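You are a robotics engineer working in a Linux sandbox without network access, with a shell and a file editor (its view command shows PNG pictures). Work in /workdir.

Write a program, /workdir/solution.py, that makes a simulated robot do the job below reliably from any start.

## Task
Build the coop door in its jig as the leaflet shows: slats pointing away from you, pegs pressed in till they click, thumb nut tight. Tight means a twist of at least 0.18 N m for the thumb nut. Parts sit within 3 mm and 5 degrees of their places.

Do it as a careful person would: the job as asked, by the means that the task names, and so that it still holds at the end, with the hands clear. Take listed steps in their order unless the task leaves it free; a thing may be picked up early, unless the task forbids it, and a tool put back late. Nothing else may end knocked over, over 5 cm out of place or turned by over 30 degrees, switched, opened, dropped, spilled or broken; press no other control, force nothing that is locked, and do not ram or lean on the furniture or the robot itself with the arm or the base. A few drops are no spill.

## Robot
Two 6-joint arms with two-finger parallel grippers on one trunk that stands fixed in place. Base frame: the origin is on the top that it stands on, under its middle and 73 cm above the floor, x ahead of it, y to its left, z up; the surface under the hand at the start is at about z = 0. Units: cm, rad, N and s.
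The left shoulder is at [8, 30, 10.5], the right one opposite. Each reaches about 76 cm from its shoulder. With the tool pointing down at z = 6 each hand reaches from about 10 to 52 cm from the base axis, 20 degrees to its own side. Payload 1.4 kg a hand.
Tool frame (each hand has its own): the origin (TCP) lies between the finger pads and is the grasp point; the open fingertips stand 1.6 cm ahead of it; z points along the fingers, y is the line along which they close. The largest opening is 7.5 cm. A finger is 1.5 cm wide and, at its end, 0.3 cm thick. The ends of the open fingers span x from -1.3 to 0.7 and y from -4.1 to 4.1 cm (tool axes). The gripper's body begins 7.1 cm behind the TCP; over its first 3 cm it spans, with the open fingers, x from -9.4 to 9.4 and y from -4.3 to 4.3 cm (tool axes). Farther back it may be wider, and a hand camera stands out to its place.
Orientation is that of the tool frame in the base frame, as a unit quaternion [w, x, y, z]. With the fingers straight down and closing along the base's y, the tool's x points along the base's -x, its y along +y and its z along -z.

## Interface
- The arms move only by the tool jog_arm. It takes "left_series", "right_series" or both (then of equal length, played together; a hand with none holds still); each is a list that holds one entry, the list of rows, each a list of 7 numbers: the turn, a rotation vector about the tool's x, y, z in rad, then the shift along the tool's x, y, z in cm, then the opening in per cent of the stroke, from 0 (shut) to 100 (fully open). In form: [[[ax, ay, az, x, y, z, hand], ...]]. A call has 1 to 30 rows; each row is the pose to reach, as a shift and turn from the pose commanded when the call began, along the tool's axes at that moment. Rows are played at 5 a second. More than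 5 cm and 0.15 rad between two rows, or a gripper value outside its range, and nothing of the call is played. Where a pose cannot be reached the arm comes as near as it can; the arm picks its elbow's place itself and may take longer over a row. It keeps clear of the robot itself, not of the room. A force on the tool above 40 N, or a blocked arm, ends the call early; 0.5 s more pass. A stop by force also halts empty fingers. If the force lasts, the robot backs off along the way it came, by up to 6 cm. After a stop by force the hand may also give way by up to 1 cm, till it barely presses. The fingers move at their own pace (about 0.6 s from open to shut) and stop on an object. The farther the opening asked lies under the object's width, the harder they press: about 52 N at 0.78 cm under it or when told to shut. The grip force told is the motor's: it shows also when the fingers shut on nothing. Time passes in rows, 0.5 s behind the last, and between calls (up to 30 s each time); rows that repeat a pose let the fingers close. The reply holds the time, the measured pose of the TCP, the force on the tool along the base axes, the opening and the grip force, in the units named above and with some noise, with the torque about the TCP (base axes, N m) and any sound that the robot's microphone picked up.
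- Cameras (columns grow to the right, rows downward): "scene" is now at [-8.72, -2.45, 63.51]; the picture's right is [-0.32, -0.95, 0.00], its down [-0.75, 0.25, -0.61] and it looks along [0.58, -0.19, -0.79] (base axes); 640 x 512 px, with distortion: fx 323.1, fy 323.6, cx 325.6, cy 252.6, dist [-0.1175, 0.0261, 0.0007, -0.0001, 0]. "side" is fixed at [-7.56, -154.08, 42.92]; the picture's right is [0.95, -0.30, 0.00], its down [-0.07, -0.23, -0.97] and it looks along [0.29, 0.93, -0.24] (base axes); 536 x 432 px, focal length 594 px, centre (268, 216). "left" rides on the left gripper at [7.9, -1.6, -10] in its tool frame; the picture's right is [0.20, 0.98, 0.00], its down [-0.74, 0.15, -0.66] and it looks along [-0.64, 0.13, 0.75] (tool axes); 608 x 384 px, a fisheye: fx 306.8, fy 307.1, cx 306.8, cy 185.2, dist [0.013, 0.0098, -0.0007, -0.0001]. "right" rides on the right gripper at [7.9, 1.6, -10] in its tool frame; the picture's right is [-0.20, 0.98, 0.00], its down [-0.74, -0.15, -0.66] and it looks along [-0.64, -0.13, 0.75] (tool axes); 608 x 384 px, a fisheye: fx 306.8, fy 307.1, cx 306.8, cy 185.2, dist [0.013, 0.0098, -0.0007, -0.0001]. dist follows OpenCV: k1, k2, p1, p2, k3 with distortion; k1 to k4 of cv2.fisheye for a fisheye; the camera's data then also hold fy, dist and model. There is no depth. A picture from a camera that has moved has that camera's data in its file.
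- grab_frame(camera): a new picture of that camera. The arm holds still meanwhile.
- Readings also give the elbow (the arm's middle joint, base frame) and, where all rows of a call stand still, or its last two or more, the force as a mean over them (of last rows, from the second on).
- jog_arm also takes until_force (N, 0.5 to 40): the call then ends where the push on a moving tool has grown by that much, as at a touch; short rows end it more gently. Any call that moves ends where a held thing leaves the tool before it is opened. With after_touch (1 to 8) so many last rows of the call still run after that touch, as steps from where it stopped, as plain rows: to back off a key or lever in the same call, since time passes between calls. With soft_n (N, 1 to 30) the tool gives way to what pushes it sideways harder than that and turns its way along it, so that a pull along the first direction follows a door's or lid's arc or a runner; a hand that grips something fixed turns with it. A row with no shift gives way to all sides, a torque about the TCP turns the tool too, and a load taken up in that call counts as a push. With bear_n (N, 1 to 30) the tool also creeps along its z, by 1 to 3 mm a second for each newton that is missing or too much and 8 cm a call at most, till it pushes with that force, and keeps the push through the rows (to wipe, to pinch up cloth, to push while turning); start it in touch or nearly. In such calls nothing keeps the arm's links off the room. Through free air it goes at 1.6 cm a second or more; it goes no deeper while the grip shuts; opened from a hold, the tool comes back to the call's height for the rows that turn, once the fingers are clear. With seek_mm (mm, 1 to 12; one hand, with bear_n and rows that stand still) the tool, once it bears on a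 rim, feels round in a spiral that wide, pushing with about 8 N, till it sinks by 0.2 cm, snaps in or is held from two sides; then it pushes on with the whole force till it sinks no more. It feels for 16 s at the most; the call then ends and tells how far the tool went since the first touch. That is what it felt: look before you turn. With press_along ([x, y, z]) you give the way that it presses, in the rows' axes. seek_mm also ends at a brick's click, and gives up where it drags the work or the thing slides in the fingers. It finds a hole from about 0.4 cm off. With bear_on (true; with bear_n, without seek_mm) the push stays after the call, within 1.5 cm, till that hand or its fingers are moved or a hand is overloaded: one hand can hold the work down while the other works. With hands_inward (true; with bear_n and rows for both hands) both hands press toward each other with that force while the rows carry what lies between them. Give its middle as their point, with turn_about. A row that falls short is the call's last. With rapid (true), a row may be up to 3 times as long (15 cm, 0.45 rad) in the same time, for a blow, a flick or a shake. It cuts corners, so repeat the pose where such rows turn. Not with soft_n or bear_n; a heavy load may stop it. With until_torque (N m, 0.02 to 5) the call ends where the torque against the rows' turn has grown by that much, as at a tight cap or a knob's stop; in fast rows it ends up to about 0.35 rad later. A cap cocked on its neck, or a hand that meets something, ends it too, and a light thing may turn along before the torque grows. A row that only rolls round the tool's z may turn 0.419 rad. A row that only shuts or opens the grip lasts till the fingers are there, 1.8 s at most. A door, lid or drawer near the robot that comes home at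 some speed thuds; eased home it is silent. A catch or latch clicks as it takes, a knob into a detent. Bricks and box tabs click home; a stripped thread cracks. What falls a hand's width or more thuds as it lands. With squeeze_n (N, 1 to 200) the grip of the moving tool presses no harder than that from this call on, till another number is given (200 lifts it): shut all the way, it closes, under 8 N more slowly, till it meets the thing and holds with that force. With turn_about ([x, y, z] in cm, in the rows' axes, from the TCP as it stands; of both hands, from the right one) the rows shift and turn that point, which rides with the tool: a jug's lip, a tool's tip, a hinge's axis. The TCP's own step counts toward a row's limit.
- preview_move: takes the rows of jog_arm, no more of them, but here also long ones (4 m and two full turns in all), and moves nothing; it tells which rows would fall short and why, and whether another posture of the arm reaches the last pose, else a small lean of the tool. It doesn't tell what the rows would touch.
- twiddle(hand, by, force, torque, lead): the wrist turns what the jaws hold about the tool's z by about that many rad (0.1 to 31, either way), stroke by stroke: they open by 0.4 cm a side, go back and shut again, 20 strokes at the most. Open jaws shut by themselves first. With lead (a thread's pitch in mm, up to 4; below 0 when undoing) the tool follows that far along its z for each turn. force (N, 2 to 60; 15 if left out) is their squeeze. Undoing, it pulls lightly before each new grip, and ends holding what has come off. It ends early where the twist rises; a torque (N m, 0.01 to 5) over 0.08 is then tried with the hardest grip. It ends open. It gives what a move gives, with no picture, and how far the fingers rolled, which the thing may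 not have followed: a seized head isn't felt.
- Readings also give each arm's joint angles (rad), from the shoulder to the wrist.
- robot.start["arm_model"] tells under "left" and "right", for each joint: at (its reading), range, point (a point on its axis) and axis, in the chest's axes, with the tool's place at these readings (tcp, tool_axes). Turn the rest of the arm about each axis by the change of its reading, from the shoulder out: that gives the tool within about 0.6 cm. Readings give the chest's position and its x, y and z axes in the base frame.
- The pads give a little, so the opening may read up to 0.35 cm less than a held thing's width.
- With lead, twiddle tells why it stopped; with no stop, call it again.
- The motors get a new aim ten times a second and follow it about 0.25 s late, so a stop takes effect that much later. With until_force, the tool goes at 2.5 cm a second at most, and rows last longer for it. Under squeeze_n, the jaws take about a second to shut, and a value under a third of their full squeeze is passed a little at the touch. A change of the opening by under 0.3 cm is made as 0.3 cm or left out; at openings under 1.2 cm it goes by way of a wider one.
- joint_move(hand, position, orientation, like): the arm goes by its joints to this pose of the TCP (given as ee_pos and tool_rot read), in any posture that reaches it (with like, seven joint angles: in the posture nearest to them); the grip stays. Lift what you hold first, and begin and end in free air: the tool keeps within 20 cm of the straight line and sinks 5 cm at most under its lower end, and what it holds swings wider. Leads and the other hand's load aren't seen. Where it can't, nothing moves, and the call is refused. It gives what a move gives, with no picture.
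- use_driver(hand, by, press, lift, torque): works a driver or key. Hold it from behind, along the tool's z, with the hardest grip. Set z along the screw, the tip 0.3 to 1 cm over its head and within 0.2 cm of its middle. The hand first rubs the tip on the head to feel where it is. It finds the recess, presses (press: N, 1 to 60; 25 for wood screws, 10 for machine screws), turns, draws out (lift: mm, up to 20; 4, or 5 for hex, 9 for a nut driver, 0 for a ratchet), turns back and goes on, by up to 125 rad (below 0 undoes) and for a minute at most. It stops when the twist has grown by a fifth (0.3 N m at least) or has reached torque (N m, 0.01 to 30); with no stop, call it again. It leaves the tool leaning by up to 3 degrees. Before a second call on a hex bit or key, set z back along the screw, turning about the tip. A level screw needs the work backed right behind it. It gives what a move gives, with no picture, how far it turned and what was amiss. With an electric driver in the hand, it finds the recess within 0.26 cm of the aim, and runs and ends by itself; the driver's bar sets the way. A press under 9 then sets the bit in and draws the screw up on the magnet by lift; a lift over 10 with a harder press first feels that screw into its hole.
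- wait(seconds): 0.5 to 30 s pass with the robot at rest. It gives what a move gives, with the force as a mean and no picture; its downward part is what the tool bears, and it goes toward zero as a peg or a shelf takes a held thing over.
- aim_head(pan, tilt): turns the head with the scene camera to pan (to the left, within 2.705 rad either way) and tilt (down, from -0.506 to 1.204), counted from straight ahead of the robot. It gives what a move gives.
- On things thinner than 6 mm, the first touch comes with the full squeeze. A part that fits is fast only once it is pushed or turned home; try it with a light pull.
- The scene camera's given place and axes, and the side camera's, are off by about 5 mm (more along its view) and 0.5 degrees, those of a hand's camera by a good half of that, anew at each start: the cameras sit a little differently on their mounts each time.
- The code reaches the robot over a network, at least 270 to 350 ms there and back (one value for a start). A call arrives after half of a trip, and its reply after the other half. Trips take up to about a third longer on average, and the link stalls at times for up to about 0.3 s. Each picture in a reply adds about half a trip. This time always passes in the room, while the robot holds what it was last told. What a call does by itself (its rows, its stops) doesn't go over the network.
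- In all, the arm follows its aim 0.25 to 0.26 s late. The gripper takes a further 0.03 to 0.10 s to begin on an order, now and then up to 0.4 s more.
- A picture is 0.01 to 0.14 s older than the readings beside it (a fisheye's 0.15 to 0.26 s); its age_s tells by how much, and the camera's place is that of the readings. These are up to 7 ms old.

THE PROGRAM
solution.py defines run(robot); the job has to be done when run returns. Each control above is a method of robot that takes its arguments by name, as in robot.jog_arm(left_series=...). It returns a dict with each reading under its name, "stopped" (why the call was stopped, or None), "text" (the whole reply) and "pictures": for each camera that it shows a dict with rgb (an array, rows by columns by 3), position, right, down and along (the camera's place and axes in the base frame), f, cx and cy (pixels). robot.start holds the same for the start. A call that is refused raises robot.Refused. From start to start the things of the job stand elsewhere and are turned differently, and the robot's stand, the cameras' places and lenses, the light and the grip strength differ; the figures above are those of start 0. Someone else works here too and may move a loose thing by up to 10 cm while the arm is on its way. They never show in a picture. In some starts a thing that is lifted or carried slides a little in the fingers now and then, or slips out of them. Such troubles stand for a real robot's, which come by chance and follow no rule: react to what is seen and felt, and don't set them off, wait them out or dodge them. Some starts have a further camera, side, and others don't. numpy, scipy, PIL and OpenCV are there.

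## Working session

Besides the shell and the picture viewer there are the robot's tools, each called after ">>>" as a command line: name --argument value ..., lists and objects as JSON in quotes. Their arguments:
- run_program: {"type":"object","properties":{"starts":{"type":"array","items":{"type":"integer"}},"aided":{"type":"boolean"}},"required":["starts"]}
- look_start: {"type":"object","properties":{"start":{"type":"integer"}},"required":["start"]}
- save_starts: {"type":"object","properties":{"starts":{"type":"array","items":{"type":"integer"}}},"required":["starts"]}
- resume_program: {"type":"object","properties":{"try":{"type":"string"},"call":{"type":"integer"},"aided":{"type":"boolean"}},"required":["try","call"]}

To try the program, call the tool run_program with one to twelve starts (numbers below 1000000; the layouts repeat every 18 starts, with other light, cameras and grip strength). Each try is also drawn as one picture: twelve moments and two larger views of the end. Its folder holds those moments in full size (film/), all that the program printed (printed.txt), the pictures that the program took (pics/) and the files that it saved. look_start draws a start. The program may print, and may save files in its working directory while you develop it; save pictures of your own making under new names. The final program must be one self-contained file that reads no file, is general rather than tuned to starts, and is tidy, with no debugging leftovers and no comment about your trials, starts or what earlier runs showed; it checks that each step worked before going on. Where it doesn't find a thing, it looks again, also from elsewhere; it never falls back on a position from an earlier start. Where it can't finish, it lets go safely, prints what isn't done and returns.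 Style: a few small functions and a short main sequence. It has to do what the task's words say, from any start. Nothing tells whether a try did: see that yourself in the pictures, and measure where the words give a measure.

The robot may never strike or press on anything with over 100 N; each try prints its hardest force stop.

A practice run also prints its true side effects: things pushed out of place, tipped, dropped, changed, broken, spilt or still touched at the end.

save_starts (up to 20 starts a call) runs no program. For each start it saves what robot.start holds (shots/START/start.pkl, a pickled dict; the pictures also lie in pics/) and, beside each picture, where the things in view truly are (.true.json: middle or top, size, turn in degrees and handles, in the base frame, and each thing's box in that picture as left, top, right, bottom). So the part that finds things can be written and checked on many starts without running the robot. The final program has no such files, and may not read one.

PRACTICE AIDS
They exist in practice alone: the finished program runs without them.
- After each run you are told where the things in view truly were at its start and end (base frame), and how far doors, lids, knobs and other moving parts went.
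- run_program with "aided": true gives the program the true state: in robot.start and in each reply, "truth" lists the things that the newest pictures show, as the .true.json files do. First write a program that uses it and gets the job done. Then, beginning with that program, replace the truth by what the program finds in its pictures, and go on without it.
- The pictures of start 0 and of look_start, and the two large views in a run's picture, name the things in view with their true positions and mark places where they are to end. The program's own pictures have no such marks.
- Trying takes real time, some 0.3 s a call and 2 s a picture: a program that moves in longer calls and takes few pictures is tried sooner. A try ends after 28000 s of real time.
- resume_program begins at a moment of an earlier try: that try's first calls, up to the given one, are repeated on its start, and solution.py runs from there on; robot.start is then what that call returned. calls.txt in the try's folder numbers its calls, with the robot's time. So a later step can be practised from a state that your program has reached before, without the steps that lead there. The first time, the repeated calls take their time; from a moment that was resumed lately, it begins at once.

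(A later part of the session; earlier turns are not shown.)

```bash
cd /workdir; cat src/50_find.py src/60_plan.py
```

```text
# ---------------------------------------------------------------- finding things

LYING = np.array([3, 3, 0, 0, 0, 0.5])      # how far a fit may shift and turn a thing that lies flat


def outline(view, pieces, M):
    """Points on a thing's outline as the camera sees it (in the thing's axes), with their outward picture normals."""
    eye, points, normals = view.pose[:3, 3], [], []
    shadows = [((carry(M, p) - eye)[:, :2] / np.maximum(eye[2] - carry(M, p)[:, 2:], 0.1)).astype(np.float32) for p in pieces]
    spacing = np.clip(np.ptp(np.concatenate(pieces)) / 30, 0.2, 0.6)
    for piece, shadow in zip(pieces, shadows):
        hull = piece[cv2.convexHull(shadow, returnPoints=False)[:, 0]]
        for a, b in zip(hull, np.roll(hull, -1, 0)):
            count = int(np.ceil(norm(b - a) / spacing))
            for point in a + (b - a) * ((np.arange(count) + 0.5) / count)[:, None]:
                way = carry(M, [point])[0] - eye
                if not any(cv2.pointPolygonTest(cv2.convexHull(other), tuple(way[:2] / max(-way[2], 0.1)), False) > 0
                           for other in shadows if other is not shadow):
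                    points.append(point)
                    normals.append((b - a) / norm(b - a))
    points = np.array(points)
    along = view.pixel(carry(M, points + 0.01 * np.array(normals))) - view.pixel(carry(M, points))
    return points, along[:, ::-1] * [-1, 1] / norm(along, axis=1, keepdims=True)


def find_edges(view, kind, pixels, normals, reach):
    """How far out along each normal the kind's colour ends, whether that place is in view and whether it ends there."""
    steps = np.arange(-np.ceil(reach) - 3, np.ceil(reach) + 3.1, 0.5)
    tones, clear = view.sample(pixels[:, None] + steps[:, None] * normals[:, None])
    inside, weights = tones[:, :3].mean(1), [0.4 if kind.tones[0] else 0, 1, 1]
    alike = clear[:, 0] & (kind.likeness(*inside.T) > 0.5)
    own = np.median(inside[alike], 0) if alike.sum() > 3 else kind.tones
    contrast = (own - tones[:, -3:].mean(1)) * weights
    contrast = np.where(clear[:, -1:] & (norm(contrast, axis=1, keepdims=True) > 0.04), contrast, kind.tones * weights)
    size = np.maximum(norm(contrast, axis=1), 0.06)
    drop = -ndimage.gaussian_filter1d((tones * weights * contrast[:, None]).sum(2) / size[:, None] ** 2, 2, axis=1, order=1)
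    clear = ndimage.minimum_filter1d(clear, 7, axis=1)
    rows, at = np.arange(len(pixels)), (drop * clear * np.exp(-0.5 * (steps / reach) ** 2))[:, 4:-4].argmax(1) + 4
    before, peak, after = (drop[rows, at + i] for i in (-1, 0, 1))
    shift = steps[at] + 0.5 * np.clip((after - before) / np.maximum(2 * (2 * peak - before - after), 1e-9), -1, 1)
    within = kind.likeness(*(sum(tones[rows, np.maximum(at - i, 0)] for i in (4, 5, 6)) / 3).T)
    return shift, clear[:, len(steps) // 2], clear[rows, at] & (peak > 0.04) & (within > 0.3)


def find_hole(view, M, reach=0.7, step=0.04):
    """The middle of a dark round hole near the origin of M, in its plane; None if none is in clear view."""
    x, y = np.mgrid[-reach - 0.8:reach + 0.8:step, -reach - 0.8:reach + 0.8:step]
    points = carry(M, np.dstack([x, y, 0 * x]))
    tones, clear = view.sample(view.pixel(points))
    light, r = np.exp(tones[..., 0]), np.hypot(*np.ogrid[-19:20, -19:20]) * step
    core, ring = (cv2.filter2D(light, -1, np.float32(part / part.sum())) for part in (r < 0.35, (r > 0.55) & (r < 0.75)))
    best = np.unravel_index(np.where(np.hypot(x, y) < reach, core / ring, 9).argmin(), x.shape)
    away = np.hypot(x - x[best], y - y[best])
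    if core[best] > 0.65 * ring[best] or not clear[away < 0.7].all():
        return None
    dark = ramp(light, 0.8 * ring[best], 0.5 * (ring[best] + core[best])) * (away < 0.62)
    return (points * dark[..., None]).sum((0, 1)) / dark.sum()


def fit_pose(view, kind, guess, freedom=LYING, reaches=(1.0, 0.5, 0.25, 0.15)):
    """Moves a thing's pose till its outline and holes lie on the picture's.

    Returns the pose, the share of the outline in view, and the share of that which the picture bears out.
    """
    x, M = np.zeros(6), guess
    for reach in reaches:
        points, normals = outline(view, kind.pieces, M)
        pixels = view.pixel(carry(M, points))
        scale = view.focal[0] / np.median(norm(carry(M, points) - view.pose[:3, 3], axis=1))
        shift, shown, found = find_edges(view, kind, pixels, normals, max(reach * scale, 2))
        if found.sum() < 6:
            return M, shown.mean(), 0.0
        targets = (pixels + shift[:, None] * normals)[found]
        holes = [(hole, find_hole(view, M @ pose(hole))) for hole in kind.holes if reach < 0.3]
        holes = np.reshape([pair for pair in holes if pair[1] is not None], (-1, 2, 3))

        def residuals(x):
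            M = guess @ pose(*(x * freedom).reshape(2, 3))
            edges = ((view.pixel(carry(M, points[found])) - targets) * normals[found]).sum(1)
            edges /= (1 + (edges / max(0.8, 0.4 * reach * scale)) ** 2) ** 0.25
            return np.r_[edges, 8 * (view.pixel(carry(M, holes[:, 0])) - view.pixel(holes[:, 1])).ravel(), x]

        x = least_squares(residuals, x, max_nfev=8).x
        M = guess @ pose(*(x * freedom).reshape(2, 3))
    found[found] = np.abs(residuals(x)[:found.sum()]) < 1.1
    ends = np.abs(points[:, 1]) < 0.47 * kind.width
    agreed = [(found & shown & part).sum() / max((shown & part).sum(), 1) for part in (True, ends)]
    return M, min(shown.mean(), 2 * shown[ends].mean()), min(agreed[0], agreed[1] + 0.15)


def candidates(view, kind, level):
    """Rough poses at which the kind's footprint matches its colour in the view from above."""
    step, eye = np.clip(kind.width / 8, 0.2, 0.5), view.pose[:3, 3]
    reach = 2.2 * (eye[2] - level)
    low, high = np.maximum(TABLE[0], eye[:2] - reach), np.minimum(TABLE[1], eye[:2] + reach)
    points, tones, clear = view.plan(low, high, level + kind.height / 2, step)
    clear &= norm(points[..., :2] - eye[:2], axis=2) < reach
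    votes = np.float32((kind.likeness(*np.moveaxis(tones, -1, 0)) - 0.4) * clear)
    half = int((kind.length / 2 + 2.5) / step)
    yaws = np.arange(0, 360 if kind is PEG else min(kind.period, 180), min(45, 140 / kind.length))
    scores = []
    for yaw in yaws:
        shape = np.zeros((2 * half + 1,) * 2, np.uint8)
        for piece in kind.pieces:
            corners = carry(flat(0, 0, 0, yaw), piece)[:, 1::-1] / step + half
            cv2.fillConvexPoly(shape, cv2.convexHull(np.int32(16 * corners)), 1, shift=4)
        away = ndimage.distance_transform_edt(1 - shape) * step
        ring = (away > 0.3) & (away < 0.4 + 3 * step)
        scores.append(cv2.filter2D(votes, -1, np.float32(shape / shape.sum() - ring / ring.sum()), borderType=cv2.BORDER_CONSTANT))
    best, turn, found = np.max(scores, 0), np.argmax(scores, 0), []
    while best.max() > 0.38 and len(found) < 12:
        at = np.unravel_index(best.argmax(), best.shape)
        found.append(flat(*points[at][:2], level, yaws[turn[at]]))
        local = np.abs(carry(inv(found[-1]), points))
        best[(local[..., 0] < 0.5 * kind.length + 0.5) & (local[..., 1] < 0.5 * kind.width + 0.8)] = 0
    return found


def same(kind, M, other):
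    """Whether two things of a kind can't lie at both of these poses."""
    x, y, z = np.abs((inv(M) @ other)[:3, 3])
    return x < 0.7 * kind.length and y < 0.8 * kind.width and z < 1


def find(view, kind, level=0.0):
    """The poses of all things of this kind that lie at the level in good view."""
    found = []
    for guess in candidates(view, kind, level):
        fits = [fit_pose(view, kind, guess @ about(2, turn)) for turn in np.arange(0.0, kind.period, 180)]
        M, shown, agreed = max(fits, key=lambda fit: fit[2])
        bored = kind is not NUT or find_hole(view, M @ up(NUT_THICK), 0.3) is not None
        if shown > 0.6 and agreed > (0.84 if kind is PEG else 0.6) and bored and not any(same(kind, M, other) for other in found):
            found.append(M)
    return found


def largest_patch(view, low, height, gap, test):
    """The points of a level plane that make the largest patch whose tones pass the test, bridging gaps of some cells."""
    points, tones, clear = view.plan(low, TABLE[1], height, 0.25)
    passed = ndimage.binary_opening(clear & test(*np.moveaxis(cv2.GaussianBlur(tones, (0, 0), 0.7), -1, 0)))
    labels, count = ndimage.label(ndimage.binary_dilation(passed, iterations=gap))
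    labels *= passed
    return points[labels == 1 + np.bincount(labels.ravel())[1:].argmax()][:, :2] if count else np.zeros((0, 2))


def find_frame(view):
    """The pose of the red door frame, its long side across x; None if it isn't in full view."""
    patch = largest_patch(view, TABLE[0], FRAME_TOP, 1, lambda light, red, yellow: red > 0.27)
    middle, sides, angle = cv2.minAreaRect(np.float32(patch))
    return flat(*middle, 0, wrap(angle, 90)) if np.abs(np.sort(sides) - [23, 32]).max() < 2.5 else None


def find_leaflet(view, frame):
    """The pose of the pale leaflet that leans behind the jig, from its foot; None if it isn't in view."""
    patch = largest_patch(view, frame[:2, 3] + [13, -45], 0, 6,
                          lambda light, red, yellow: (light > -0.1) & (abs(red + 0.095) < 0.04) & (abs(yellow + 0.135) < 0.045))
    if len(patch) < 2000:
        return None
    front = np.percentile(patch[:, 0], 0.5)
    foot = patch[patch[:, 0] < front + 4, 1]
    return flat(front - 0.5, (foot.min() + foot.max()) / 2) @ about(1, LEAFLET_LEAN)


# ---------------------------------------------------------------- planning

def gaps(points, solids):
    """Each point's distance from the nearest solid (a pose, and points whose bounding box it fills)."""
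    least, spread = np.full(points.shape[:-1], 8.0), points.reshape(-1, 3)
    low, high = spread.min(0) - 8, spread.max(0) + 8
    for M, corners in solids:
        if (carry(M, corners).min(0) < high).all() and (carry(M, corners).max(0) > low).all():
            out = np.abs(carry(inv(M), points) - (corners.min(0) + corners.max(0)) / 2) - np.ptp(corners, axis=0) / 2
            least = np.minimum(least, norm(np.maximum(out, 0), axis=-1) + np.minimum(out.max(-1), 0))
    return least


def skin(kind):
    """Points along the edges of a kind's bounding box."""
    corners = box(*np.transpose([kind.points.min(0), kind.points.max(0)]))
    return np.concatenate(np.linspace(corners[:4], corners[4:], int(kind.length / 1.2) + 2))


def clearance(arm, q, opening, solids, cargo=np.zeros((0, 3)), tips_free=0.0):
    """The least room round the arm, its hand and its cargo (points in the tool frame) at each set of joint angles.

    The lowest 'tips_free' cm of room over the table are not asked of the fingers and the cargo.
    """
    near = np.r_[finger_points(opening, 3).reshape(-1, 3), cargo]
    balls = np.r_[np.c_[near, np.zeros(len(near))], BODY, [[*arm.mount[:3, 3] + [0.6, 0, -0.7], 1.9]]]
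    places = carry(arm.stand(arm.errors), arm.chain(q)[1])
    links = np.stack([places[:, 4], places[:, 3], 0.7 * places[:, 3] + 0.3 * places[:, 2]], 1)
    points = np.concatenate([carry(arm.true(q), balls[:, :3]), links], 1)
    floor = points[..., 2] + np.r_[np.full(len(near), tips_free), np.zeros(points.shape[1] - len(near))]
    upper_arm = norm(points[:, :, None] - np.linspace(places[:, 1], places[:, 2], 8, axis=1)[:, None], axis=3).min(2) - 4.5
    room = np.min([gaps(points, solids), floor, WALL - points[..., 1], upper_arm], 0) - np.r_[balls[:, 3], 3.8, 3.8, 3.2]
    return room.min(1) - 3 * (np.abs(q[:, None] - arm.barred).max(2) < 0.15).any(1)


def leeway(arm, q):
    """How far the nearest joint is from the end of its range, in degrees."""
    return np.degrees(np.minimum(q - arm.limits[0], arm.limits[1] - q).min(-1))


def route(arm, end, solids, cargo):
    """Joint waypoints to the joint angles 'end': straight there if that is clear, else over the top or drawn in."""
    ends = np.array([arm.q, end])
    poses, routes, worst = arm.true(ends), [[end]], []
    for height in (9, 12, 16):
        tops = arm.solve(up(np.maximum(height - poses[:, 2, 3], 0)) @ poses, ends)[0]
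        drawn = [np.r_[q[0], 0.1, 1.6, 1.1, q[4:]] for q in tops]
        routes += [[*tops, end], [tops[0], *drawn, tops[1], end]]
    rooms = clearance(arm, ends, arm.opening, solids, cargo)
    for waypoints in routes:
        rows = np.array(arm.rows(waypoints, 1.2))
        wanted = (rooms - 0.2 + 0.15 * norm(arm.true(rows)[:, None, :3, 3] - poses[:, :3, 3], axis=2)).min(1)
        worst.append((clearance(arm, rows, arm.opening, solids, cargo) - np.minimum(wanted, 2)).min())
        if worst[-1] > 0:
            break
    return routes[int(np.argmax(worst))]


def rate(arm, tools, opening, solids):
    """How good each tool pose is to work at: room round it (1 cm counts in full) and joint range. Below 0 is unfit."""
    q, reached = arm.solve(tools)
    above, also = arm.solve(up(HOVER) @ tools, q)
    score, good = np.full(len(tools), -9.0), reached & also
    if good.any():
        room = clearance(arm, q[good], opening, solids, tips_free=0.9)
        room = np.minimum(room, clearance(arm, (q + above)[good] / 2, opening, solids))
        score[good] = np.minimum(room, 1) - np.clip(1 - np.minimum(leeway(arm, q), leeway(arm, above))[good] / 12, 0, 1) * 0.3
    return score


def grips(places, height, yaws, tilts, leans=0):
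    """Tool poses, in a thing's axes, for every mix of places along it, yaws, tilts and leans."""
    x, yaw, tilt, lean = combos(places, yaws, tilts, leans)
    return flat(x, 0, height + abs(lean) / 120, yaw) @ about(0, lean) @ pinch(0, 0, 0, 0, tilt)


HOVER = 3.5
HEAD = carry(PEG_LYING, [[0, 0, 3.2]])[0]
# The grips with which each kind is built in, best first, and those that only serve to lay it down elsewhere.
WORK_GRIPS = {BRACE: grips(0, 0.9, [0, 180], [15, 25, 5]), SLAT: grips(-4, 0.8, 0, [15, 8, 22]),
              PEG: grips(HEAD[0], HEAD[2], 0, 42), BUTTON: grips(0, 0.75, [0, 180], [10, 0, 20]),
              NUT: tool(0, 0, 2.2, np.arange(22.5, 360, 45))}
SPARE_GRIPS = {BRACE: grips([0, -3, 3, -6, 6], 0.95, [0, 180], [0, 20, 35, -15]),
               SLAT: grips([0, -3, 3, -6, 6], 0.9, [0, 180], [0, 20, 35]),
               PEG: grips(HEAD[0], HEAD[2], [0, 180, 20, -20, 160, -160, 40, -40, 140, -140], [0, 15, -20, 30, 44], [0, -20, 20]),
               NUT: grips(0, 0.95, np.arange(22.5, 360, 45), [0, 20, -20, 35, 44]),
               BUTTON: grips([0, -2, 2], 0.9, [0, 180, 25, -25, 155, -155], [0, 20, -20, 35, 44])}
SPARE_GRIPS[BUTTON] = np.r_[SPARE_GRIPS[BUTTON], grips(0, 0.9, [90, -90], [0, 20, 35, 44])]


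def span(kind, grip):
    """How wide a kind is between the fingers of a grip."""
    part = kind.pieces[0] if kind.length < 5 else box((-0.7, 0.7), (-kind.width / 2, kind.width / 2), (0, 1))
    return np.ptp(part @ grip[:3, 1]) if abs(grip[0, 1]) < 0.95 else kind.length


class Plan:
    """How to take a thing: the arm, the grip in the thing's axes, the opening, and the spot to lay it at, if any."""

    def __init__(self, score, arm=None, grip=None, opening=None, spot=None):
        self.score, self.arm, self.grip, self.opening, self.spot = score, arm, grip, opening, spot


def plan_grip(arm, kind, M, solids):
    """The best work grip on a thing at M."""
    work, opening = WORK_GRIPS[kind], kind.width + 1.3
    score = rate(arm, M @ work, opening, solids) - np.linspace(0, 0.03, len(work))
    return Plan(score.max(), arm, work[score.argmax()], opening)


def free_spots(arm, kind, solids):
    """Free places on the table where the arm could take such a thing with a work grip, and their scores."""
    bearing, radius, turn = combos(np.arange(-100, 91, 5), np.arange(22, 46, 3), np.arange(-90, 91, 30 if kind.length < 9 else 15))
    spots = flat(*(arm.base[:2, None] + radius * [np.cos(np.radians(bearing)), np.sin(np.radians(bearing))]), 0, bearing + turn)
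    points = carry(spots, skin(kind))
    inland = np.minimum(points[..., :2] - TABLE[0], TABLE[1] - points[..., :2]).min((1, 2)) - 4
    room = np.minimum(gaps(points, solids).min(1), inland)
    keep = np.argsort(np.random.default_rng(0).random(len(room)) - np.minimum(room, 3.5))[:min(500, (room > 1).sum())]
    worth = np.minimum(room[keep] / 3, rate(arm, spots[keep] @ WORK_GRIPS[kind][0], kind.width + 1.3, solids))
    return spots[keep][worth > 0.3], worth[worth > 0.3]


def plan_relay(builder, arms, kind, M, solids):
    """The best way for one of the arms to move a thing from M to a spot from which the builder can build it in."""
    (spots, worth), spare, best = free_spots(builder, kind, solids), SPARE_GRIPS[kind], Plan(-9)
    spans = np.round([span(kind, grip) for grip in spare], 1)
    awkward = (np.abs(spare[:, 0, 1]) * 0.6 * (kind is not NUT) + np.abs(spare[:, 2, 1]) * 0.6 + (1 + spare[:, 2, 2]) / 2
               + np.abs(carry(spare, [PAD])[:, 0, 0] - HEAD[0] * (kind is PEG)) / 30)
    for arm, margin in [(arm, margin) for arm in arms for margin in (1.3, 0.6) if len(spots)]:
        openings, taking = np.minimum(spans + margin + (arm.side == "left"), 7.5), np.zeros(len(spare))
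        for opening in np.unique(openings):
            taking[openings == opening] = rate(arm, M @ spare[openings == opening], opening, solids)
        taking = np.minimum(taking, margin - 0.3) - awkward
        for i in np.argsort(-taking)[:12]:
            if taking[i] > best.score + 0.05:
                laying = np.minimum(rate(arm, spots @ spare[i], openings[i], solids), worth)
                score = taking[i] + np.minimum(laying - 0.5, 0) + 0.2 * (laying - 1) - norm(spots[:, :2, 3] - M[:2, 3], axis=1) / 300
                best = max(best, Plan(score.max(), arm, spare[i], openings[i], spots[score.argmax()]), key=lambda plan: plan.score)
    return best


def lookouts(arm, points, solids, near):
    """Joint angles from which the hand's camera shows the points: close, steep and like the tool pose 'near' first."""
    yaw, tilt, slant, far = combos(np.arange(0, 360, 20), [-15, 0, 20, 40], [15, 27, 40], [16, 20, 25, 31])
    aims = arm.mount[:3, 3] * [1, 0, 1] + far[:, None] * np.c_[-np.sin(np.radians(slant)), 0 * far, np.cos(np.radians(slant))]
    tools = tool(*points.mean(0), yaw, tilt) @ pose(-aims)
    shown = arm.lens.sample(arm.lens.project(carry(inv(tools @ arm.eye()), points)))[1].mean(1)
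    score = 4 * shown - far / 20 - np.maximum(tilt + slant - 20, 0) / 50 - norm((tools - near)[:, :3, :3], axis=(1, 2)) / 4
    q, reached = arm.solve(tools)
    score, q = score[reached], q[reached]
    if len(q):
        score += 5 * np.minimum(clearance(arm, q, 7.5, solids) - 1.8, 0)
    return q[np.argsort(-score)]
```

```bash
cd /workdir; cat src/70_bench.py src/75_carry.py
```

```text
# ---------------------------------------------------------------- the bench: what lies where

POLE, FOOT, FOOT_PLATE = box((-5, 5), (-5, 5), (0, 12)), box((-4.5, 4.5), (-4.5, 4.5), (0, 15)), box((-4, 4), (-10, 10), (0, 0.4))
PARKED = {"left": [0, -0.3, 1.6, 0.6, 1.57, 0], "right": [-1.3, -0.3, 1.6, 0.6, 1.57, 0]}
# Views for measuring an arm and searching the table: bearing and distance from its foot, height, yaw from the bearing, tilt.
FRAME_VIEWS = [(4, -7, 14, -20, 0), (4, -5, 14, 0, 12), (8, -3, 12, -60, 0), (-5, -3, 12, 70, 0), (0, -1, 12, -95, -25),
               (5, 2, 12, 95, -35), (0, 3, 12, 0, 38)]      # bearing and distance count from the frame's
TABLE_VIEWS = {"right": [(-12, 24, 14, 0, 0), (-20, 42, 13, 0, 20), (-28, 32, 12, -80, 0), (-35, 46, 13, 0, 30), (-38, 24, 13, 0, 5),
                         (-48, 38, 12, 70, 25), (-55, 42, 13, 0, 15), (-62, 24, 14, 0, 0), (-75, 32, 12, -80, 20), (-82, 36, 12, 0, 30),
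                         (-92, 24, 13, 0, 0), (-60, 26, 12, 90, 0), (-20, 22, 12, -90, 0), (30, 22, 13, 90, 0)],
               "left": [(-20, 24, 14, 0, 5), (-35, 30, 14, 0, 0), (-5, 22, 14, 0, 0), (-5, 36, 12, 0, 30), (-10, 42, 13, 0, 10),
                        (-20, 36, 13, -70, 0), (-12, 30, 11, -95, -10), (-30, 26, 13, 60, 10), (-28, 40, 10, 20, 40), (-42, 36, 13, 0, 0)]}


class Thing:
    """A loose thing, where it was last seen and from how far."""

    def __init__(self, kind, M, distance=99.0):
        self.kind, self.pose, self.distance = kind, M, distance


class Bench:
    def __init__(self, robot):
        self.robot, self.things, self.frame, self.held = robot, [], None, None
        self.right, self.left = self.arms = Arm(robot, "right"), Arm(robot, "left")
        self.fixed = [(flat(0, 0), POLE)] + [(flat(*arm.base[:2]), part) for arm in self.arms for part in (FOOT, FOOT_PLATE)]

    def all(self, kind):
        return [thing for thing in self.things if thing.kind is kind]

    def solids(self, but=None):
        return self.fixed + [(thing.pose, piece) for thing in self.things if thing is not but for piece in thing.kind.pieces]

    def go(self, arm, end, cargo=np.zeros((0, 3)), settle=False):
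        """Takes an arm to joint angles, after parking the other one."""
        other = self.left if arm is self.right else self.right
        if end is not PARKED[arm.side]:
            self.park(other)
        for _ in range(3):
            if arm.follow(route(arm, end, self.solids(), cargo), settle=settle):
                return
            arm.barred = np.r_[arm.barred, [arm.q]]
            arm.move(up(3) @ arm.aim(), 1.0)
        arm.barred = np.r_[arm.barred, [end]]
        raise Lost

    def travel(self, arm, goal, cargo=np.zeros((0, 3)), settle=False):
        self.go(arm, arm.solve(goal)[0], cargo, settle)

    def park(self, arm):
        if np.abs(arm.q - PARKED[arm.side]).max() > 0.05:
            self.go(arm, PARKED[arm.side])

    def snap(self, arm):
        view = arm.snap()
        view.balance(arm.tone)
        hide_hand(view, view.pose @ inv(arm.eye()), arm.read("gripper_width"))
        return view

    def notice(self, view, kinds):
        """Brings the list of things up to date with a picture. Returns those it shows."""
        shown = []
        for M, corners in self.fixed:
            view.hide(carry(M, corners))
        for kind in kinds:
            for M in find(view, kind):
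                new = Thing(kind, M, norm(M[:3, 3] - view.pose[:3, 3]))
                old = [thing for thing in self.all(kind) if thing not in shown and same(kind, M, thing.pose)]
                closer = [thing for thing in old if thing.distance < 0.75 * new.distance and norm((thing.pose - M)[:3, 3]) < 1.5]
                shown.append(closer[0] if closer else new)
                self.things = [thing for thing in self.things if thing not in old] + shown[-1:]
            for thing in self.all(kind):
                middle = 0.6 * skin(kind) + 0.4 * kind.points.mean(0)
                tones, clear = view.sample(view.pixel(carry(thing.pose, middle))[None])
                near = norm(thing.pose[:3, 3] - view.pose[:3, 3]) < 1.7 * view.pose[2, 3]
                if thing not in shown and near and clear.mean() > 0.9 and kind.likeness(*tones[0].T).mean() < 0.15:
                    self.things.remove(thing)
        return shown

    def overview(self, pan=-0.25, tilt=0.92):
        """A picture of the head's camera, with the arms out of the way."""
        for arm in self.arms:
            self.park(arm)
        self.robot.aim_head(pan=pan, tilt=tilt)
        view = View(self.robot.grab_frame(camera="scene")["pictures"]["scene"])
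        view.balance(table_tone(view))
        return view

    def find_jig(self):
        for pan, tilt in ((-0.25, 0.92), (-0.5, 0.8), (0, 1.0)):
            view = self.overview(pan, tilt)
            frame = find_frame(view)
            leaflet = None if frame is None else find_leaflet(view, frame)
            if leaflet is not None:
                self.frame = frame
                self.fixed += [(frame, part) for part in JIG] + [(leaflet, LEAFLET)]
                return self.notice(view, [BRACE, SLAT, BLOCK])
        raise Trouble("the frame and the leaflet aren't to be seen")

    def tour(self, arm, stations):
        """Pictures of the hand's camera from stations round the arm's foot."""
        arm.opening = 7.5
        for bearing, radius, height, yaw, tilt in stations:
            x, y = arm.base[:2] + radius * np.array([np.cos(np.radians(bearing)), np.sin(np.radians(bearing))])
            q, reached = arm.solve(tool(x, y, height, bearing + yaw, tilt))
            if reached and clearance(arm, q[None], 7.5, self.fixed)[0] > 2:
                self.go(arm, q, settle=True)
                yield arm.snap()

    def measure(self, arm, stations, holes, doubt):
        """Fits an arm's errors on a tour of the stations. Returns the tour's pictures."""
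        views = list(self.tour(arm, stations))
        arm.tone = np.median([table_tone(view) for view in views], 0)
        for view in views:
            view.balance(arm.tone)
        DEV[arm.side] = calibrate(arm, views, holes, doubt), arm.errors      # DEV
        for view in views:
            hide_hand(view, view.pose @ inv(arm.eye()), 7.5)
        return views

    def survey(self):
        """Finds the jig and the parts, and measures both arms' errors."""
        self.find_jig()
        holes = np.concatenate([carry(thing.pose, SLAT.holes) for thing in self.all(SLAT)])
        for view in self.measure(self.left, TABLE_VIEWS["left"], holes, 0.7):
            self.notice(view, [SLAT])
        x, y = self.frame[:2, 3] - self.right.base[:2]
        stations = list(np.add(FRAME_VIEWS, [np.degrees(np.arctan2(y, x)), np.hypot(x, y), 0, 0, 0])) + TABLE_VIEWS["right"]
        for view in self.measure(self.right, stations, carry(self.frame, HOLES), 0.03):
            self.notice(view, [PEG, BUTTON, NUT, BLOCK])

    def search(self, kind):
        """Looks all over the table for a kind of thing."""
        self.notice(self.overview(), [BRACE, SLAT, BUTTON])
        for arm in self.arms:
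            for view in self.tour(arm, TABLE_VIEWS[arm.side]) if not self.all(kind) else []:
                view.balance(arm.tone)
                hide_hand(view, view.pose @ inv(arm.eye()), 7.5)
                self.notice(view, KINDS)
                if self.all(kind):
                    return

    def inspect(self, kind, seat, freedom=LYING):
        """Looks at a part that was just built in. Returns its pose, or None if it isn't at its seat."""
        arm = self.right
        arm.opening = 7.5
        self.go(arm, lookouts(arm, carry(seat, skin(kind)), self.solids(), arm.aim())[0], settle=True)
        M, shown, agreed = fit_pose(self.snap(arm), kind, seat, np.array(freedom), (0.4, 0.25, 0.15))
        print('   inspect', kind.name, 'shown %.2f agreed %.2f' % (shown, agreed), twist(inv(seat) @ M) * [57.3, 57.3, 57.3, 1, 1, 1])      # DEV
        return M if agreed > 0.5 else None

    def look(self, arm, thing, near):
        """Looks at a thing from close by. Returns it as it lies now, or None if it is gone."""
        arm.opening = 7.5
        stations = lookouts(arm, carry(thing.pose, skin(thing.kind)), self.solids(), near)
        for _ in range(3):
            if len(stations):
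                self.go(arm, stations[0], settle=True)
                thing.distance = 99.0
                shown = [new for new in self.notice(self.snap(arm), KINDS if arm is self.right else [SLAT]) if new.kind is thing.kind]
                apart = [norm((new.pose - thing.pose)[:3, 3]) for new in shown]
                if shown and min(apart) < 0.4 * thing.kind.length + 1:
                    return shown[int(np.argmin(apart))]
                if thing not in self.things:
                    return None
                stations = stations[np.abs(stations - stations[0]).max(1) > 0.5]
        self.things.remove(thing)


# ---------------------------------------------------------------- taking and carrying

class Held:
    """A thing in a hand: its pose in the tool frame, and the opening at which it was gripped."""

    def __init__(self, arm, kind, M):
        self.arm, self.kind, self.pose, self.width = arm, kind, M, arm.read("gripper_width")

    def there(self):
        return abs(self.arm.read("gripper_width") - self.width) < 0.3 * self.width

    def tool_for(self, goal):
        """The tool pose that puts the thing at the goal."""
        return goal @ inv(self.pose)

    def where(self):
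        return self.arm.where() @ self.pose


def check_hold(bench, held, freedom, reaches=(0.35, 0.25, 0.15)):
    """Measures how the thing sits in the hand. Returns the picture, and the thing's pose in the tool frame or None."""
    view = bench.snap(held.arm)
    hand = view.pose @ inv(held.arm.eye())
    M, shown, agreed = fit_pose(view, held.kind, hand @ held.pose, np.array(freedom), reaches)
    print('   hold', held.kind.name, 'shown %.2f agreed %.2f' % (shown, agreed), twist(inv(hand @ held.pose) @ M) * [57.3, 57.3, 57.3, 1, 1, 1])      # DEV
    return view, inv(hand) @ M if agreed > 0.4 else None


def take(bench, arm, kind, M, grip, opening):
    """Shuts the fingers on a thing at M, with a grip given in its axes. None if they don't find it there."""
    arm.opening = opening
    bench.travel(arm, up(HOVER) @ M @ grip)
    if arm.settle(M @ grip, within=0.15) < 0.6:
        width = arm.grip(0)
        held = Held(arm, kind, inv(grip) @ pose(M[:3, :3].T @ (M @ grip - arm.where())[:3, 3] * [1, 0, 1]))
        print('   take', kind.name, M[:3, 3], round(heading(M)), 'off', (arm.where() - M @ grip)[:3, 3], 'width', held.width)      # DEV
        if 0.75 * kind.width - 0.2 < width < opening - 0.15:
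            bench.held = held
            return held
        arm.grip(opening)
    arm.move(up(HOVER) @ M @ grip, 1.2)


def pick(bench, thing, plan):
    """Grips a loose thing and lifts it."""
    held = take(bench, plan.arm, thing.kind, thing.pose, plan.grip, plan.opening)
    if held is None:
        raise Lost
    if thing.kind.length > 10:
        seen = check_hold(bench, held, [0.5, 0.1, 0.05, 0, 0.002, 0.01])[1]
        if seen is None or norm((seen - held.pose)[:3, 3]) > 0.8:
            let_go(bench)
            raise Lost
    bench.things.remove(thing)
    held.arm.move(up(HOVER) @ held.arm.aim(), 1.2)
    return held


def bring(bench, goal, settle=True):
    """Carries the held thing to a pose in free air."""
    held = bench.held
    if held.there():
        bench.travel(held.arm, held.tool_for(goal), carry(held.pose, skin(held.kind)), settle)
    if not held.there():
        raise Lost


def let_go(bench, margin=1.0):
    held, bench.held = bench.held, None
    held.arm.grip(min(held.width + margin, 7.5))
    held.arm.move(up(HOVER) @ held.arm.aim(), 1.2)


def lay(bench, spot):
    """Puts the held thing down on the table."""
    held = bench.held
    bring(bench, up(HOVER) @ spot, False)
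    held.arm.move(held.tool_for(up(0.05) @ spot), 1.0, True)
    bench.things.append(Thing(held.kind, spot))
    let_go(bench, 1.4)


def free_hand(bench):
    """Lays down what a hand still holds, or notes where it fell."""
    held = bench.held
    if held and held.there():
        held.arm.move(up(HOVER) @ held.arm.aim(), 1.2)
        spots, worth = free_spots(bench.right, held.kind, bench.solids())
        score = np.minimum(rate(held.arm, held.tool_for(spots), held.width + 1.4, bench.solids()), worth)
        lay(bench, spots[(score - norm((spots - held.where())[:, :2, 3], axis=1) / 300).argmax()])
    elif held:
        bench.things.append(Thing(held.kind, flat(*held.where()[:2, 3], 0, heading(held.where()))))
        bench.held = None


def make_plan(bench, thing, arms):
    solids = bench.solids(thing)
    plan = plan_grip(bench.right, thing.kind, thing.pose, solids) if bench.right in arms else Plan(-9)
    return plan if plan.score > 0.25 else plan_relay(bench.right, arms, thing.kind, thing.pose, solids)


def choose(bench, kind):
    """The thing of a kind to take next, and how: one that can be built in as it lies, else the easiest to move."""
    things = sorted(bench.all(kind), key=lambda thing: norm(thing.pose[:2, 3] - bench.frame[:2, 3]))
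    direct = [plan_grip(bench.right, kind, thing.pose, bench.solids(thing)).score > 0.25 for thing in things]
    plans = []
    for thing in [thing for thing, fit in zip(things, direct) if fit] or things:
        plans.append((thing, make_plan(bench, thing, bench.arms if thing.pose[1, 3] > 0 else [bench.right])))
        if plans[-1][1].score > 0.25:
            break
    return max(plans, key=lambda pair: pair[1].score)


def fetch(bench, kind):
    """Takes a thing of this kind in a work grip, after laying it down more handily where that is needed."""
    for _ in range(8):
        if not bench.all(kind):
            bench.search(kind)
        if not bench.all(kind):
            raise Trouble(f"no {kind.name} is to be found")
        thing, first = choose(bench, kind)
        if first.score < -1.5:
            raise Trouble(f"the {kind.name} is out of reach")
        thing = bench.look(first.arm, thing, thing.pose @ first.grip)
        plan = make_plan(bench, thing, [first.arm]) if thing else Plan(-9)
        if plan.score > min(first.score, 0) - 0.4:
            held = pick(bench, thing, plan)
            if plan.spot is None:
                return held
            lay(bench, plan.spot)
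    raise Lost
```

```bash
cd /workdir; cat src/80_steps.py dev/e6.py dev/rs.py dev/tail.py dev/build.sh dev/ed.py dev/lib.py
```

```text
# ---------------------------------------------------------------- the steps

TAPS = sorted(zip(*combos(range(-2, 3), range(-2, 3))), key=lambda tap: np.hypot(tap[0], 1.1 * tap[1]))[:21]


def glide(held, goals, pace=0.5, rock=0.6):
    """Takes a held thing through poses, whatever it touches, and rocks it there. Returns how far above the last it stays."""
    arm = held.arm
    rows = arm.rows(arm.solve(held.tool_for(np.array(goals)), arm.q)[0], pace)
    arm.play(rows + (arm.shake(rows[-1], rock) if rock else rows[-1:]))
    print('   glide', (held.where() - goals[-1])[:3, 3], np.degrees(twist(inv(goals[-1]) @ held.where())[:3]), 'F', arm.read('wrist_force'), arm.read('ft_torque'), arm.read('gripper_width'))      # DEV
    if not held.there():
        raise Lost
    return (held.where() - goals[-1])[2, 3]


def best_seat(bench, seats, height=0.0):
    """Of some poses that are all right for the held thing, the handiest, as judged at a height above them."""
    held = bench.held
    tools = held.tool_for(up(height) @ seats)
    score = rate(held.arm, tools, held.width + 1, bench.solids()) - np.abs(held.arm.solve(tools)[0][:, 5]) / 50
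    return seats[score.argmax()]


def aside(held, goal, ahead, left=0.0, above=0.0):
    """The goal, shifted away from the hand's camera, to its left and upward."""
    yaw = heading(held.tool_for(goal)) + 180
    return flat(0, 0, 0, yaw) @ flat(ahead, left, above) @ flat(0, 0, 0, -yaw) @ goal


def enter(held, mouth, step):
    """Lowers a part into its hole or onto its stud, tapping round the place till it goes. Returns the pose at the mouth."""
    for ahead, left in TAPS:
        goal = aside(held, mouth, step * ahead, step * left)
        held.arm.settle(held.tool_for(up(0.4) @ goal))
        if glide(held, [up(-0.65) @ goal], 0.3, 0.5) < 0.3:
            return goal
        glide(held, [up(0.5) @ goal], rock=0)
    raise Lost


def fit_brace(bench):
    """Sets the brace's far end into its corner, then lowers the other and swings it till it drops in."""
    held = fetch(bench, BRACE)
    seat = best_seat(bench, bench.frame @ flat(0, 0, BRACE_SEAT, np.array([-58.0, 122.0])), 3)
    way = -np.sign(held.pose[0, 0])
    tip = flat(way * BRACE.length / 2, 0)

    def slanted(ahead, height, pitch, yaw=0.0):
        return seat @ tip @ flat(way * ahead, 0, height, yaw) @ about(1, way * pitch) @ inv(tip)

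    for swing in (3, 4.5, 6):
        bring(bench, slanted(-0.8, 2.5, 7), False)
        check_hold(bench, held, [1.0, 0.1, 0.15, 0, 0.05, 0.01])      # DEV
        held.arm.settle(held.tool_for(slanted(-0.8, 0.5, 7)))
        glide(held, [slanted(-0.6, 0, 7), slanted(0.9, -0.05, 7)])
        glide(held, [slanted(0.9, -0.1, 2.2, yaw) for yaw in (0, swing, -swing, swing / 2, 0)], 0.4)
        if glide(held, [slanted(0.4, -0.2, 0)]) < 0.55:
            let_go(bench)
            bench.inspect(BRACE, seat, [0.3, 0.3, 0.3, 0, 0.05, 0.02])
            return
        glide(held, [slanted(0, 0.5, 7), slanted(-0.8, 2.5, 7)], rock=0)
    raise Lost


def fit_slat(bench, groove):
    """Draws a slat back against the stop and lowers it into its groove."""
    held, seat = fetch(bench, SLAT), bench.frame @ flat(0, groove, FRAME_TOP)
    for _ in range(3):
        bring(bench, seat @ flat(0.6, 3, 2.5))
        seen = check_hold(bench, held, [1.0, 0.1, 0.15, 0, 0.05, 0.01])[1]
        held.pose = held.pose if seen is None else seen
        held.arm.move(held.tool_for(seat @ flat(0.6, 0, 2)))
        held.arm.settle(held.tool_for(seat @ flat(0.6, 0, 0.6)))
        glide(held, [seat @ flat(-0.5, 0, 0.5)])
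        glide(held, [seat @ flat(-0.5, y, -0.15) for y in (0, 0.6, -0.6, 0)], 0.3)
        glide(held, [seat @ flat(-0.2, 0, -0.05)])
        let_go(bench, 0.9)
        M = bench.inspect(SLAT, seat)
        if M is None or np.abs(carry(M, SLAT.holes) - carry(seat, SLAT.holes)).max() < 0.25:
            break
        held = take(bench, bench.right, SLAT, M, WORK_GRIPS[SLAT][0], SLAT.width + 0.9)
        glide(held, [up(2) @ M], rock=0)
    bench.fixed += [(seat, piece) for piece in SLAT.pieces]


def press(bench, place):
    """Presses a peg that stands in its hole with the shut fingers' ends. True if it clicked and is down."""
    arm = bench.right
    tools = tool(*place, DOOR_TOP + 1.2, np.arange(0, 360, 30.0)) @ pose([-0.2, 0, -1.6])
    home = tools[(rate(arm, tools, 0, bench.solids()) - norm((tools - arm.aim())[:, :3, :3], axis=(1, 2)) / 20).argmax()]
    arm.opening = 0
    bench.travel(arm, up(3) @ home)
    arm.settle(up(1.8) @ home)
    for depth in np.arange(0, 2.2, 0.3):
        clicked = "snap" in arm.sounds
        moved = arm.move(up(-depth) @ home, 0.3)
        off, force = (arm.where() - home)[:3, 3], arm.read("wrist_force")[2]
        print('   press %.1f' % depth, off, arm.read('wrist_force'), arm.sounds)      # DEV
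        if clicked or not moved or force > 32 or norm(off[:2]) > 0.45:
            break
    arm.move(up(HOVER) @ home, 1.2)
    return "snap" in arm.sounds and off[2] < 0.25


def fit_peg(bench, hole):
    """Stands a peg in its hole, through the slat into the frame, and presses it home."""
    held, mouth = fetch(bench, PEG), np.r_[hole[:2], DOOR_TOP]
    goal = best_seat(bench, flat(*mouth, np.arange(0, 360, 10.0)) @ inv(PEG_LYING), -1.75)
    bring(bench, aside(held, goal, 2.3, 0, 0.9))
    view, seen = check_hold(bench, held, [0.02, 0.02, 0.5, 0, 0, 0])
    held.pose = held.pose if seen is None else seen
    place = find_hole(view, flat(*mouth))
    print('   hole', None if place is None else place - mouth)      # DEV
    goal = enter(held, goal if place is None else pose(place - mouth) @ goal, 0.25)
    held.arm.sounds = ""
    for _ in range(3):
        glide(held, [up(-1.1) @ goal] + [flat(x, y, -1.75) @ goal for x, y in [*circle(-0.35, 6), (0, 0)]], 0.3, 0.5)
        stands = held.where()
        let_go(bench, 0.9)
        if press(bench, (goal @ PEG_LYING)[:2, 3] if place is None else place[:2]):
            bench.fixed.append((flat(*hole[:2], DOOR_TOP - 2.6), UPRIGHT_PEG[0]))
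            return
        held = take(bench, bench.right, PEG, stands, inv(held.pose), PEG.width + 1.2)
        if held is None:
            break
    raise Trouble("a peg doesn't click home")


def fit_button(bench):
    """Slips the turn button down the stud, along the slats."""
    held = fetch(bench, BUTTON)
    seat = best_seat(bench, bench.frame @ flat(*STUD, BOSS_TOP, np.array([0.0, 180.0])), 3)
    mouth = up(STUD_TOP - BOSS_TOP) @ seat
    bring(bench, aside(held, mouth, 0, 0, 0.9))
    seen = check_hold(bench, held, [1, 0.02, 0.02, 0, 0.03, 0.01])[1]
    held.pose = held.pose if seen is None else seen
    goal = enter(held, mouth, 0.14)
    for depth in (1.7, STUD_TOP - BOSS_TOP + 0.1):
        if glide(held, [up(-depth) @ goal], 0.3) > 0.5:
            raise Lost
    bench.stud = held.where()[:2, 3]
    let_go(bench, 0.8)
    bench.inspect(BUTTON, seat)
    bench.fixed += [(seat, piece) for piece in BUTTON.pieces]


def persist(step, bench, *args):
    """Does a step, anew where it miscarries."""
    for _ in range(6):
        try:
            free_hand(bench)
            return step(bench, *args)
        except Lost:
            print('   LOST', _tb.format_exc().split('\n')[-5:-3])      # DEV
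    raise Trouble("it keeps going wrong")


def nut_try(bench):
    held = fetch(bench, NUT); arm = held.arm
    mouth = flat(*bench.stud, STUD_TOP, heading(tool(0, 0, 0) @ held.pose))
    bring(bench, aside(held, mouth, 0, 0, 0.9))
    seen = check_hold(bench, held, [1, 0.02, 0.02, 0, 0, 0])[1]
    held.pose = held.pose if seen is None else seen
    goal = enter(held, mouth, 0.14); report(bench, 'entered', 'ut')
    glide(held, [up(-1.0) @ goal], 0.3, 0.5); report(bench, 'pressed', 'ut')
    hand = held.tool_for(up(-0.9) @ goal); centre = (goal @ up(-0.9))[:3, 3]; yaw0 = heading(hand) + 180; z = hand[2, 3]
    def at(yaw): return tool(*centre[:2], z, yaw)
    def spin(a, b, step, **k):
        qs = arm.rows(arm.solve(at(np.linspace(a, b, int(abs(b - a) / step) + 2)[1:]))[0], 1)
        return arm.play(qs + [qs[-1]], **k)
    def state(tag):
        M = arm.where(); print(tag, 'yaw %.1f' % wrap(heading(M) + 180), M[:3, 3] - [*centre[:2], z], 'F', arm.read('wrist_force'), arm.read('ft_torque'), arm.read('gripper_width'), arm.sounds, arm.reply['stopped'])
    yaw = yaw0; print('yaw0', yaw0, 'z', z); yaw = wrap(yaw)
    for stroke in range(30):
        ok = spin(yaw, wrap(yaw0) - 90, 6.5, until_torque=0.12); state('turn'); report(bench, 'turned', 'ut')
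        if not ok: break
        arm.grip(3.8); yaw = wrap(yaw0) + 90; spin(wrap(yaw0) - 90, yaw, 6.5); arm.settle(at(yaw)); arm.grip(0); state('regrip')
    yaw = wrap(heading(arm.where()) + 180)
    for i in range(14):
        yaw -= 1.5; q = arm.solve(at(yaw), arm.q)[0]; arm.play([q] * 2 + arm.shake(q, 0.5)); state('tight %.1f' % yaw); report(bench, '', 'ut')
        if abs(arm.read('ft_torque')[2]) > 1.2 or 'crack' in arm.sounds: break
def run(robot):
    if 'left' not in robot.start['pictures']:
        bench = restore(robot, '012_start17', 214)
        persist(fit_button, bench); report(bench, 'button', 'ut'); nut_try(bench); return
    bench = Bench(robot); bench.survey(); keep(bench)
    for a in bench.arms: m = DEV[a.side][0][2]; print(a.side, len(m), np.percentile(m, [50, 90]), np.degrees(a.errors[:6]), a.errors[12:15])
    print('frame', bench.frame[:2, 3], [t.kind.name[-4:] for t in bench.things])
    persist(fit_brace, bench); report(bench, 'brace', 'brace')
    for g in GROOVES: persist(fit_slat, bench, g); report(bench, 'slat', 'slat')
    for h in carry(bench.frame, HOLES): persist(fit_peg, bench, h); report(bench, 'peg', 'peg')
    persist(fit_button, bench); report(bench, 'button', 'ut')
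# dev helpers: keep / restore / report
def keep(bench):
    DEV.setdefault('states', {})[len(bench.robot.log) + DEV.get('base', 0)] = dict(frame=bench.frame, fixed=list(bench.fixed), things=[(KINDS.index(t.kind), t.pose, t.distance) for t in bench.things],
        arms=[dict(errors=a.errors, q=a.q, opening=a.opening, tone=a.tone, reply={k: v for k, v in a.reply.items() if k != 'pictures'}) for a in bench.arms])
def report(bench, tag, names=''):
    v = bench.robot.grab_frame(camera='right')
    print(tag, [(t['name'][-5:], t['centre'], t['yaw'], t['tilt']) for t in v.get('truth') or [] if abs(t['centre'][0] - 37) < 14 and abs(t['centre'][1] + 19) < 16 and names in t['name']])
    keep(bench)
def restore(robot, run, call):
    import pickle
    D = pickle.load(open(f'/workdir/runs/{run}/log.pkl', 'rb')); S = D['extra']['states'][call]
    robot.start = D['start']; DEV['base'] = call
    bench = Bench(robot); bench.frame = S['frame']; bench.fixed += S['fixed'][5:]
    bench.things = [Thing(KINDS[k], M, d) for k, M, d in S['things']]
    for a, s in zip(bench.arms, S['arms']): a.__dict__.update(s)
    return bench


# ---------------------------------------------------------------- DEV
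import pickle as _pk, time as _tm, traceback as _tb
class Logger:
    def __init__(s, robot): s._r = robot; s.start = robot.start; s.log = []; s.Refused = robot.Refused; s.truth = robot.start.get('truth')
    def __getattr__(s, name):
        def call(**k):
            r = getattr(s._r, name)(**k)
            e = dict(r); e['pictures'] = {c: {a: b for a, b in p.items() if a != 'rgb'} for c, p in (r.get('pictures') or {}).items()}
            s.log.append(dict(name=name, args=k, reply=e))
            if r.get('truth'): s.truth = r['truth']
            if r.get('stopped'): print('  [%d] %s stopped: %s' % (len(s.log), name, r['stopped']))
            return r
        return call
_run = run
DEV = {}
_print = print
np.set_printoptions(suppress=True, linewidth=220, precision=2)
def print(*a):
    with open('out.txt', 'a') as f: _print('[%d]' % len(DEV['robot'].log), *a, file=f)
def run(robot):
    r = Logger(robot); DEV['robot'] = r; t = _tm.process_time()
    try: _run(r)
    except Exception as e: print(_tb.format_exc()); _print('CRASH', repr(e)[:100])
    finally:
        _pk.dump(dict(start=robot.start, log=r.log, extra={k: v for k, v in DEV.items() if k != 'robot'}), open('log.pkl', 'wb'))
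        _print('calls', len(r.log), 'cpu %.0f' % (_tm.process_time() - t))
#!/bin/bash
# usage: dev/build.sh [extra files...]   (dev build, with logger)
cd /workdir; cat src/[0-9]*.py "$@" dev/tail.py > solution.py; python3 -m py_compile solution.py && wc -l solution.py
def sub(f,a,b):
    f='/workdir/'+f; s=open(f).read(); assert s.count(a)==1,(f,s.count(a),a); open(f,'w').write(s.replace(a,b))
import sys,glob,pickle,json,time,os
from PIL import Image
for f in sorted(glob.glob('/workdir/src/[0-9]*.py')): exec(compile(open(f).read(),f,'exec'))
np.set_printoptions(suppress=True,linewidth=220,precision=2)
def load(run):
    D=pickle.load(open(f'/workdir/runs/{run}/log.pkl','rb')); fs=sorted((f for f in glob.glob(f'/workdir/runs/{run}/pics/*.png') if not os.path.basename(f).startswith('000')),key=lambda f:int(os.path.basename(f).split('_')[0])); i=len(fs)-sum(len(e['reply']['pictures']) for e in D['log'])
    for e in D['log']:
        for c,p in e['reply']['pictures'].items():
            assert c in fs[i],(c,fs[i]); p['file']=fs[i]; i+=1
    return D
def pic(p):
    p=dict(p)
    if 'rgb' not in p: p['rgb']=np.array(Image.open(p['file']).convert('RGB'))
    return p
class Still:
    class Refused(Exception): pass
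    def __init__(s,start): s.start=start
def pics(D,cam): return [e['reply']['pictures'][cam] for e in D['log'] if cam in e['reply']['pictures']]
def truth(D):
    best=[]
    for e in D['log']:
        t=e['reply'].get('truth')
        if t and len(t)>len(best): best=t
    return best
def save(a,f='/workdir/tmp/a.png'): Image.fromarray(np.clip(a,0,255).astype(np.uint8)).save(f)
def tile(ims,cols):
    h=max(i.shape[0] for i in ims); w=max(i.shape[1] for i in ims); W=np.zeros((h*(-(-len(ims)//cols)),w*cols,3),np.float32)
    for k,i in enumerate(ims): W[k//cols*h:k//cols*h+i.shape[0],k%cols*w:k%cols*w+i.shape[1]]=i
    return W
```

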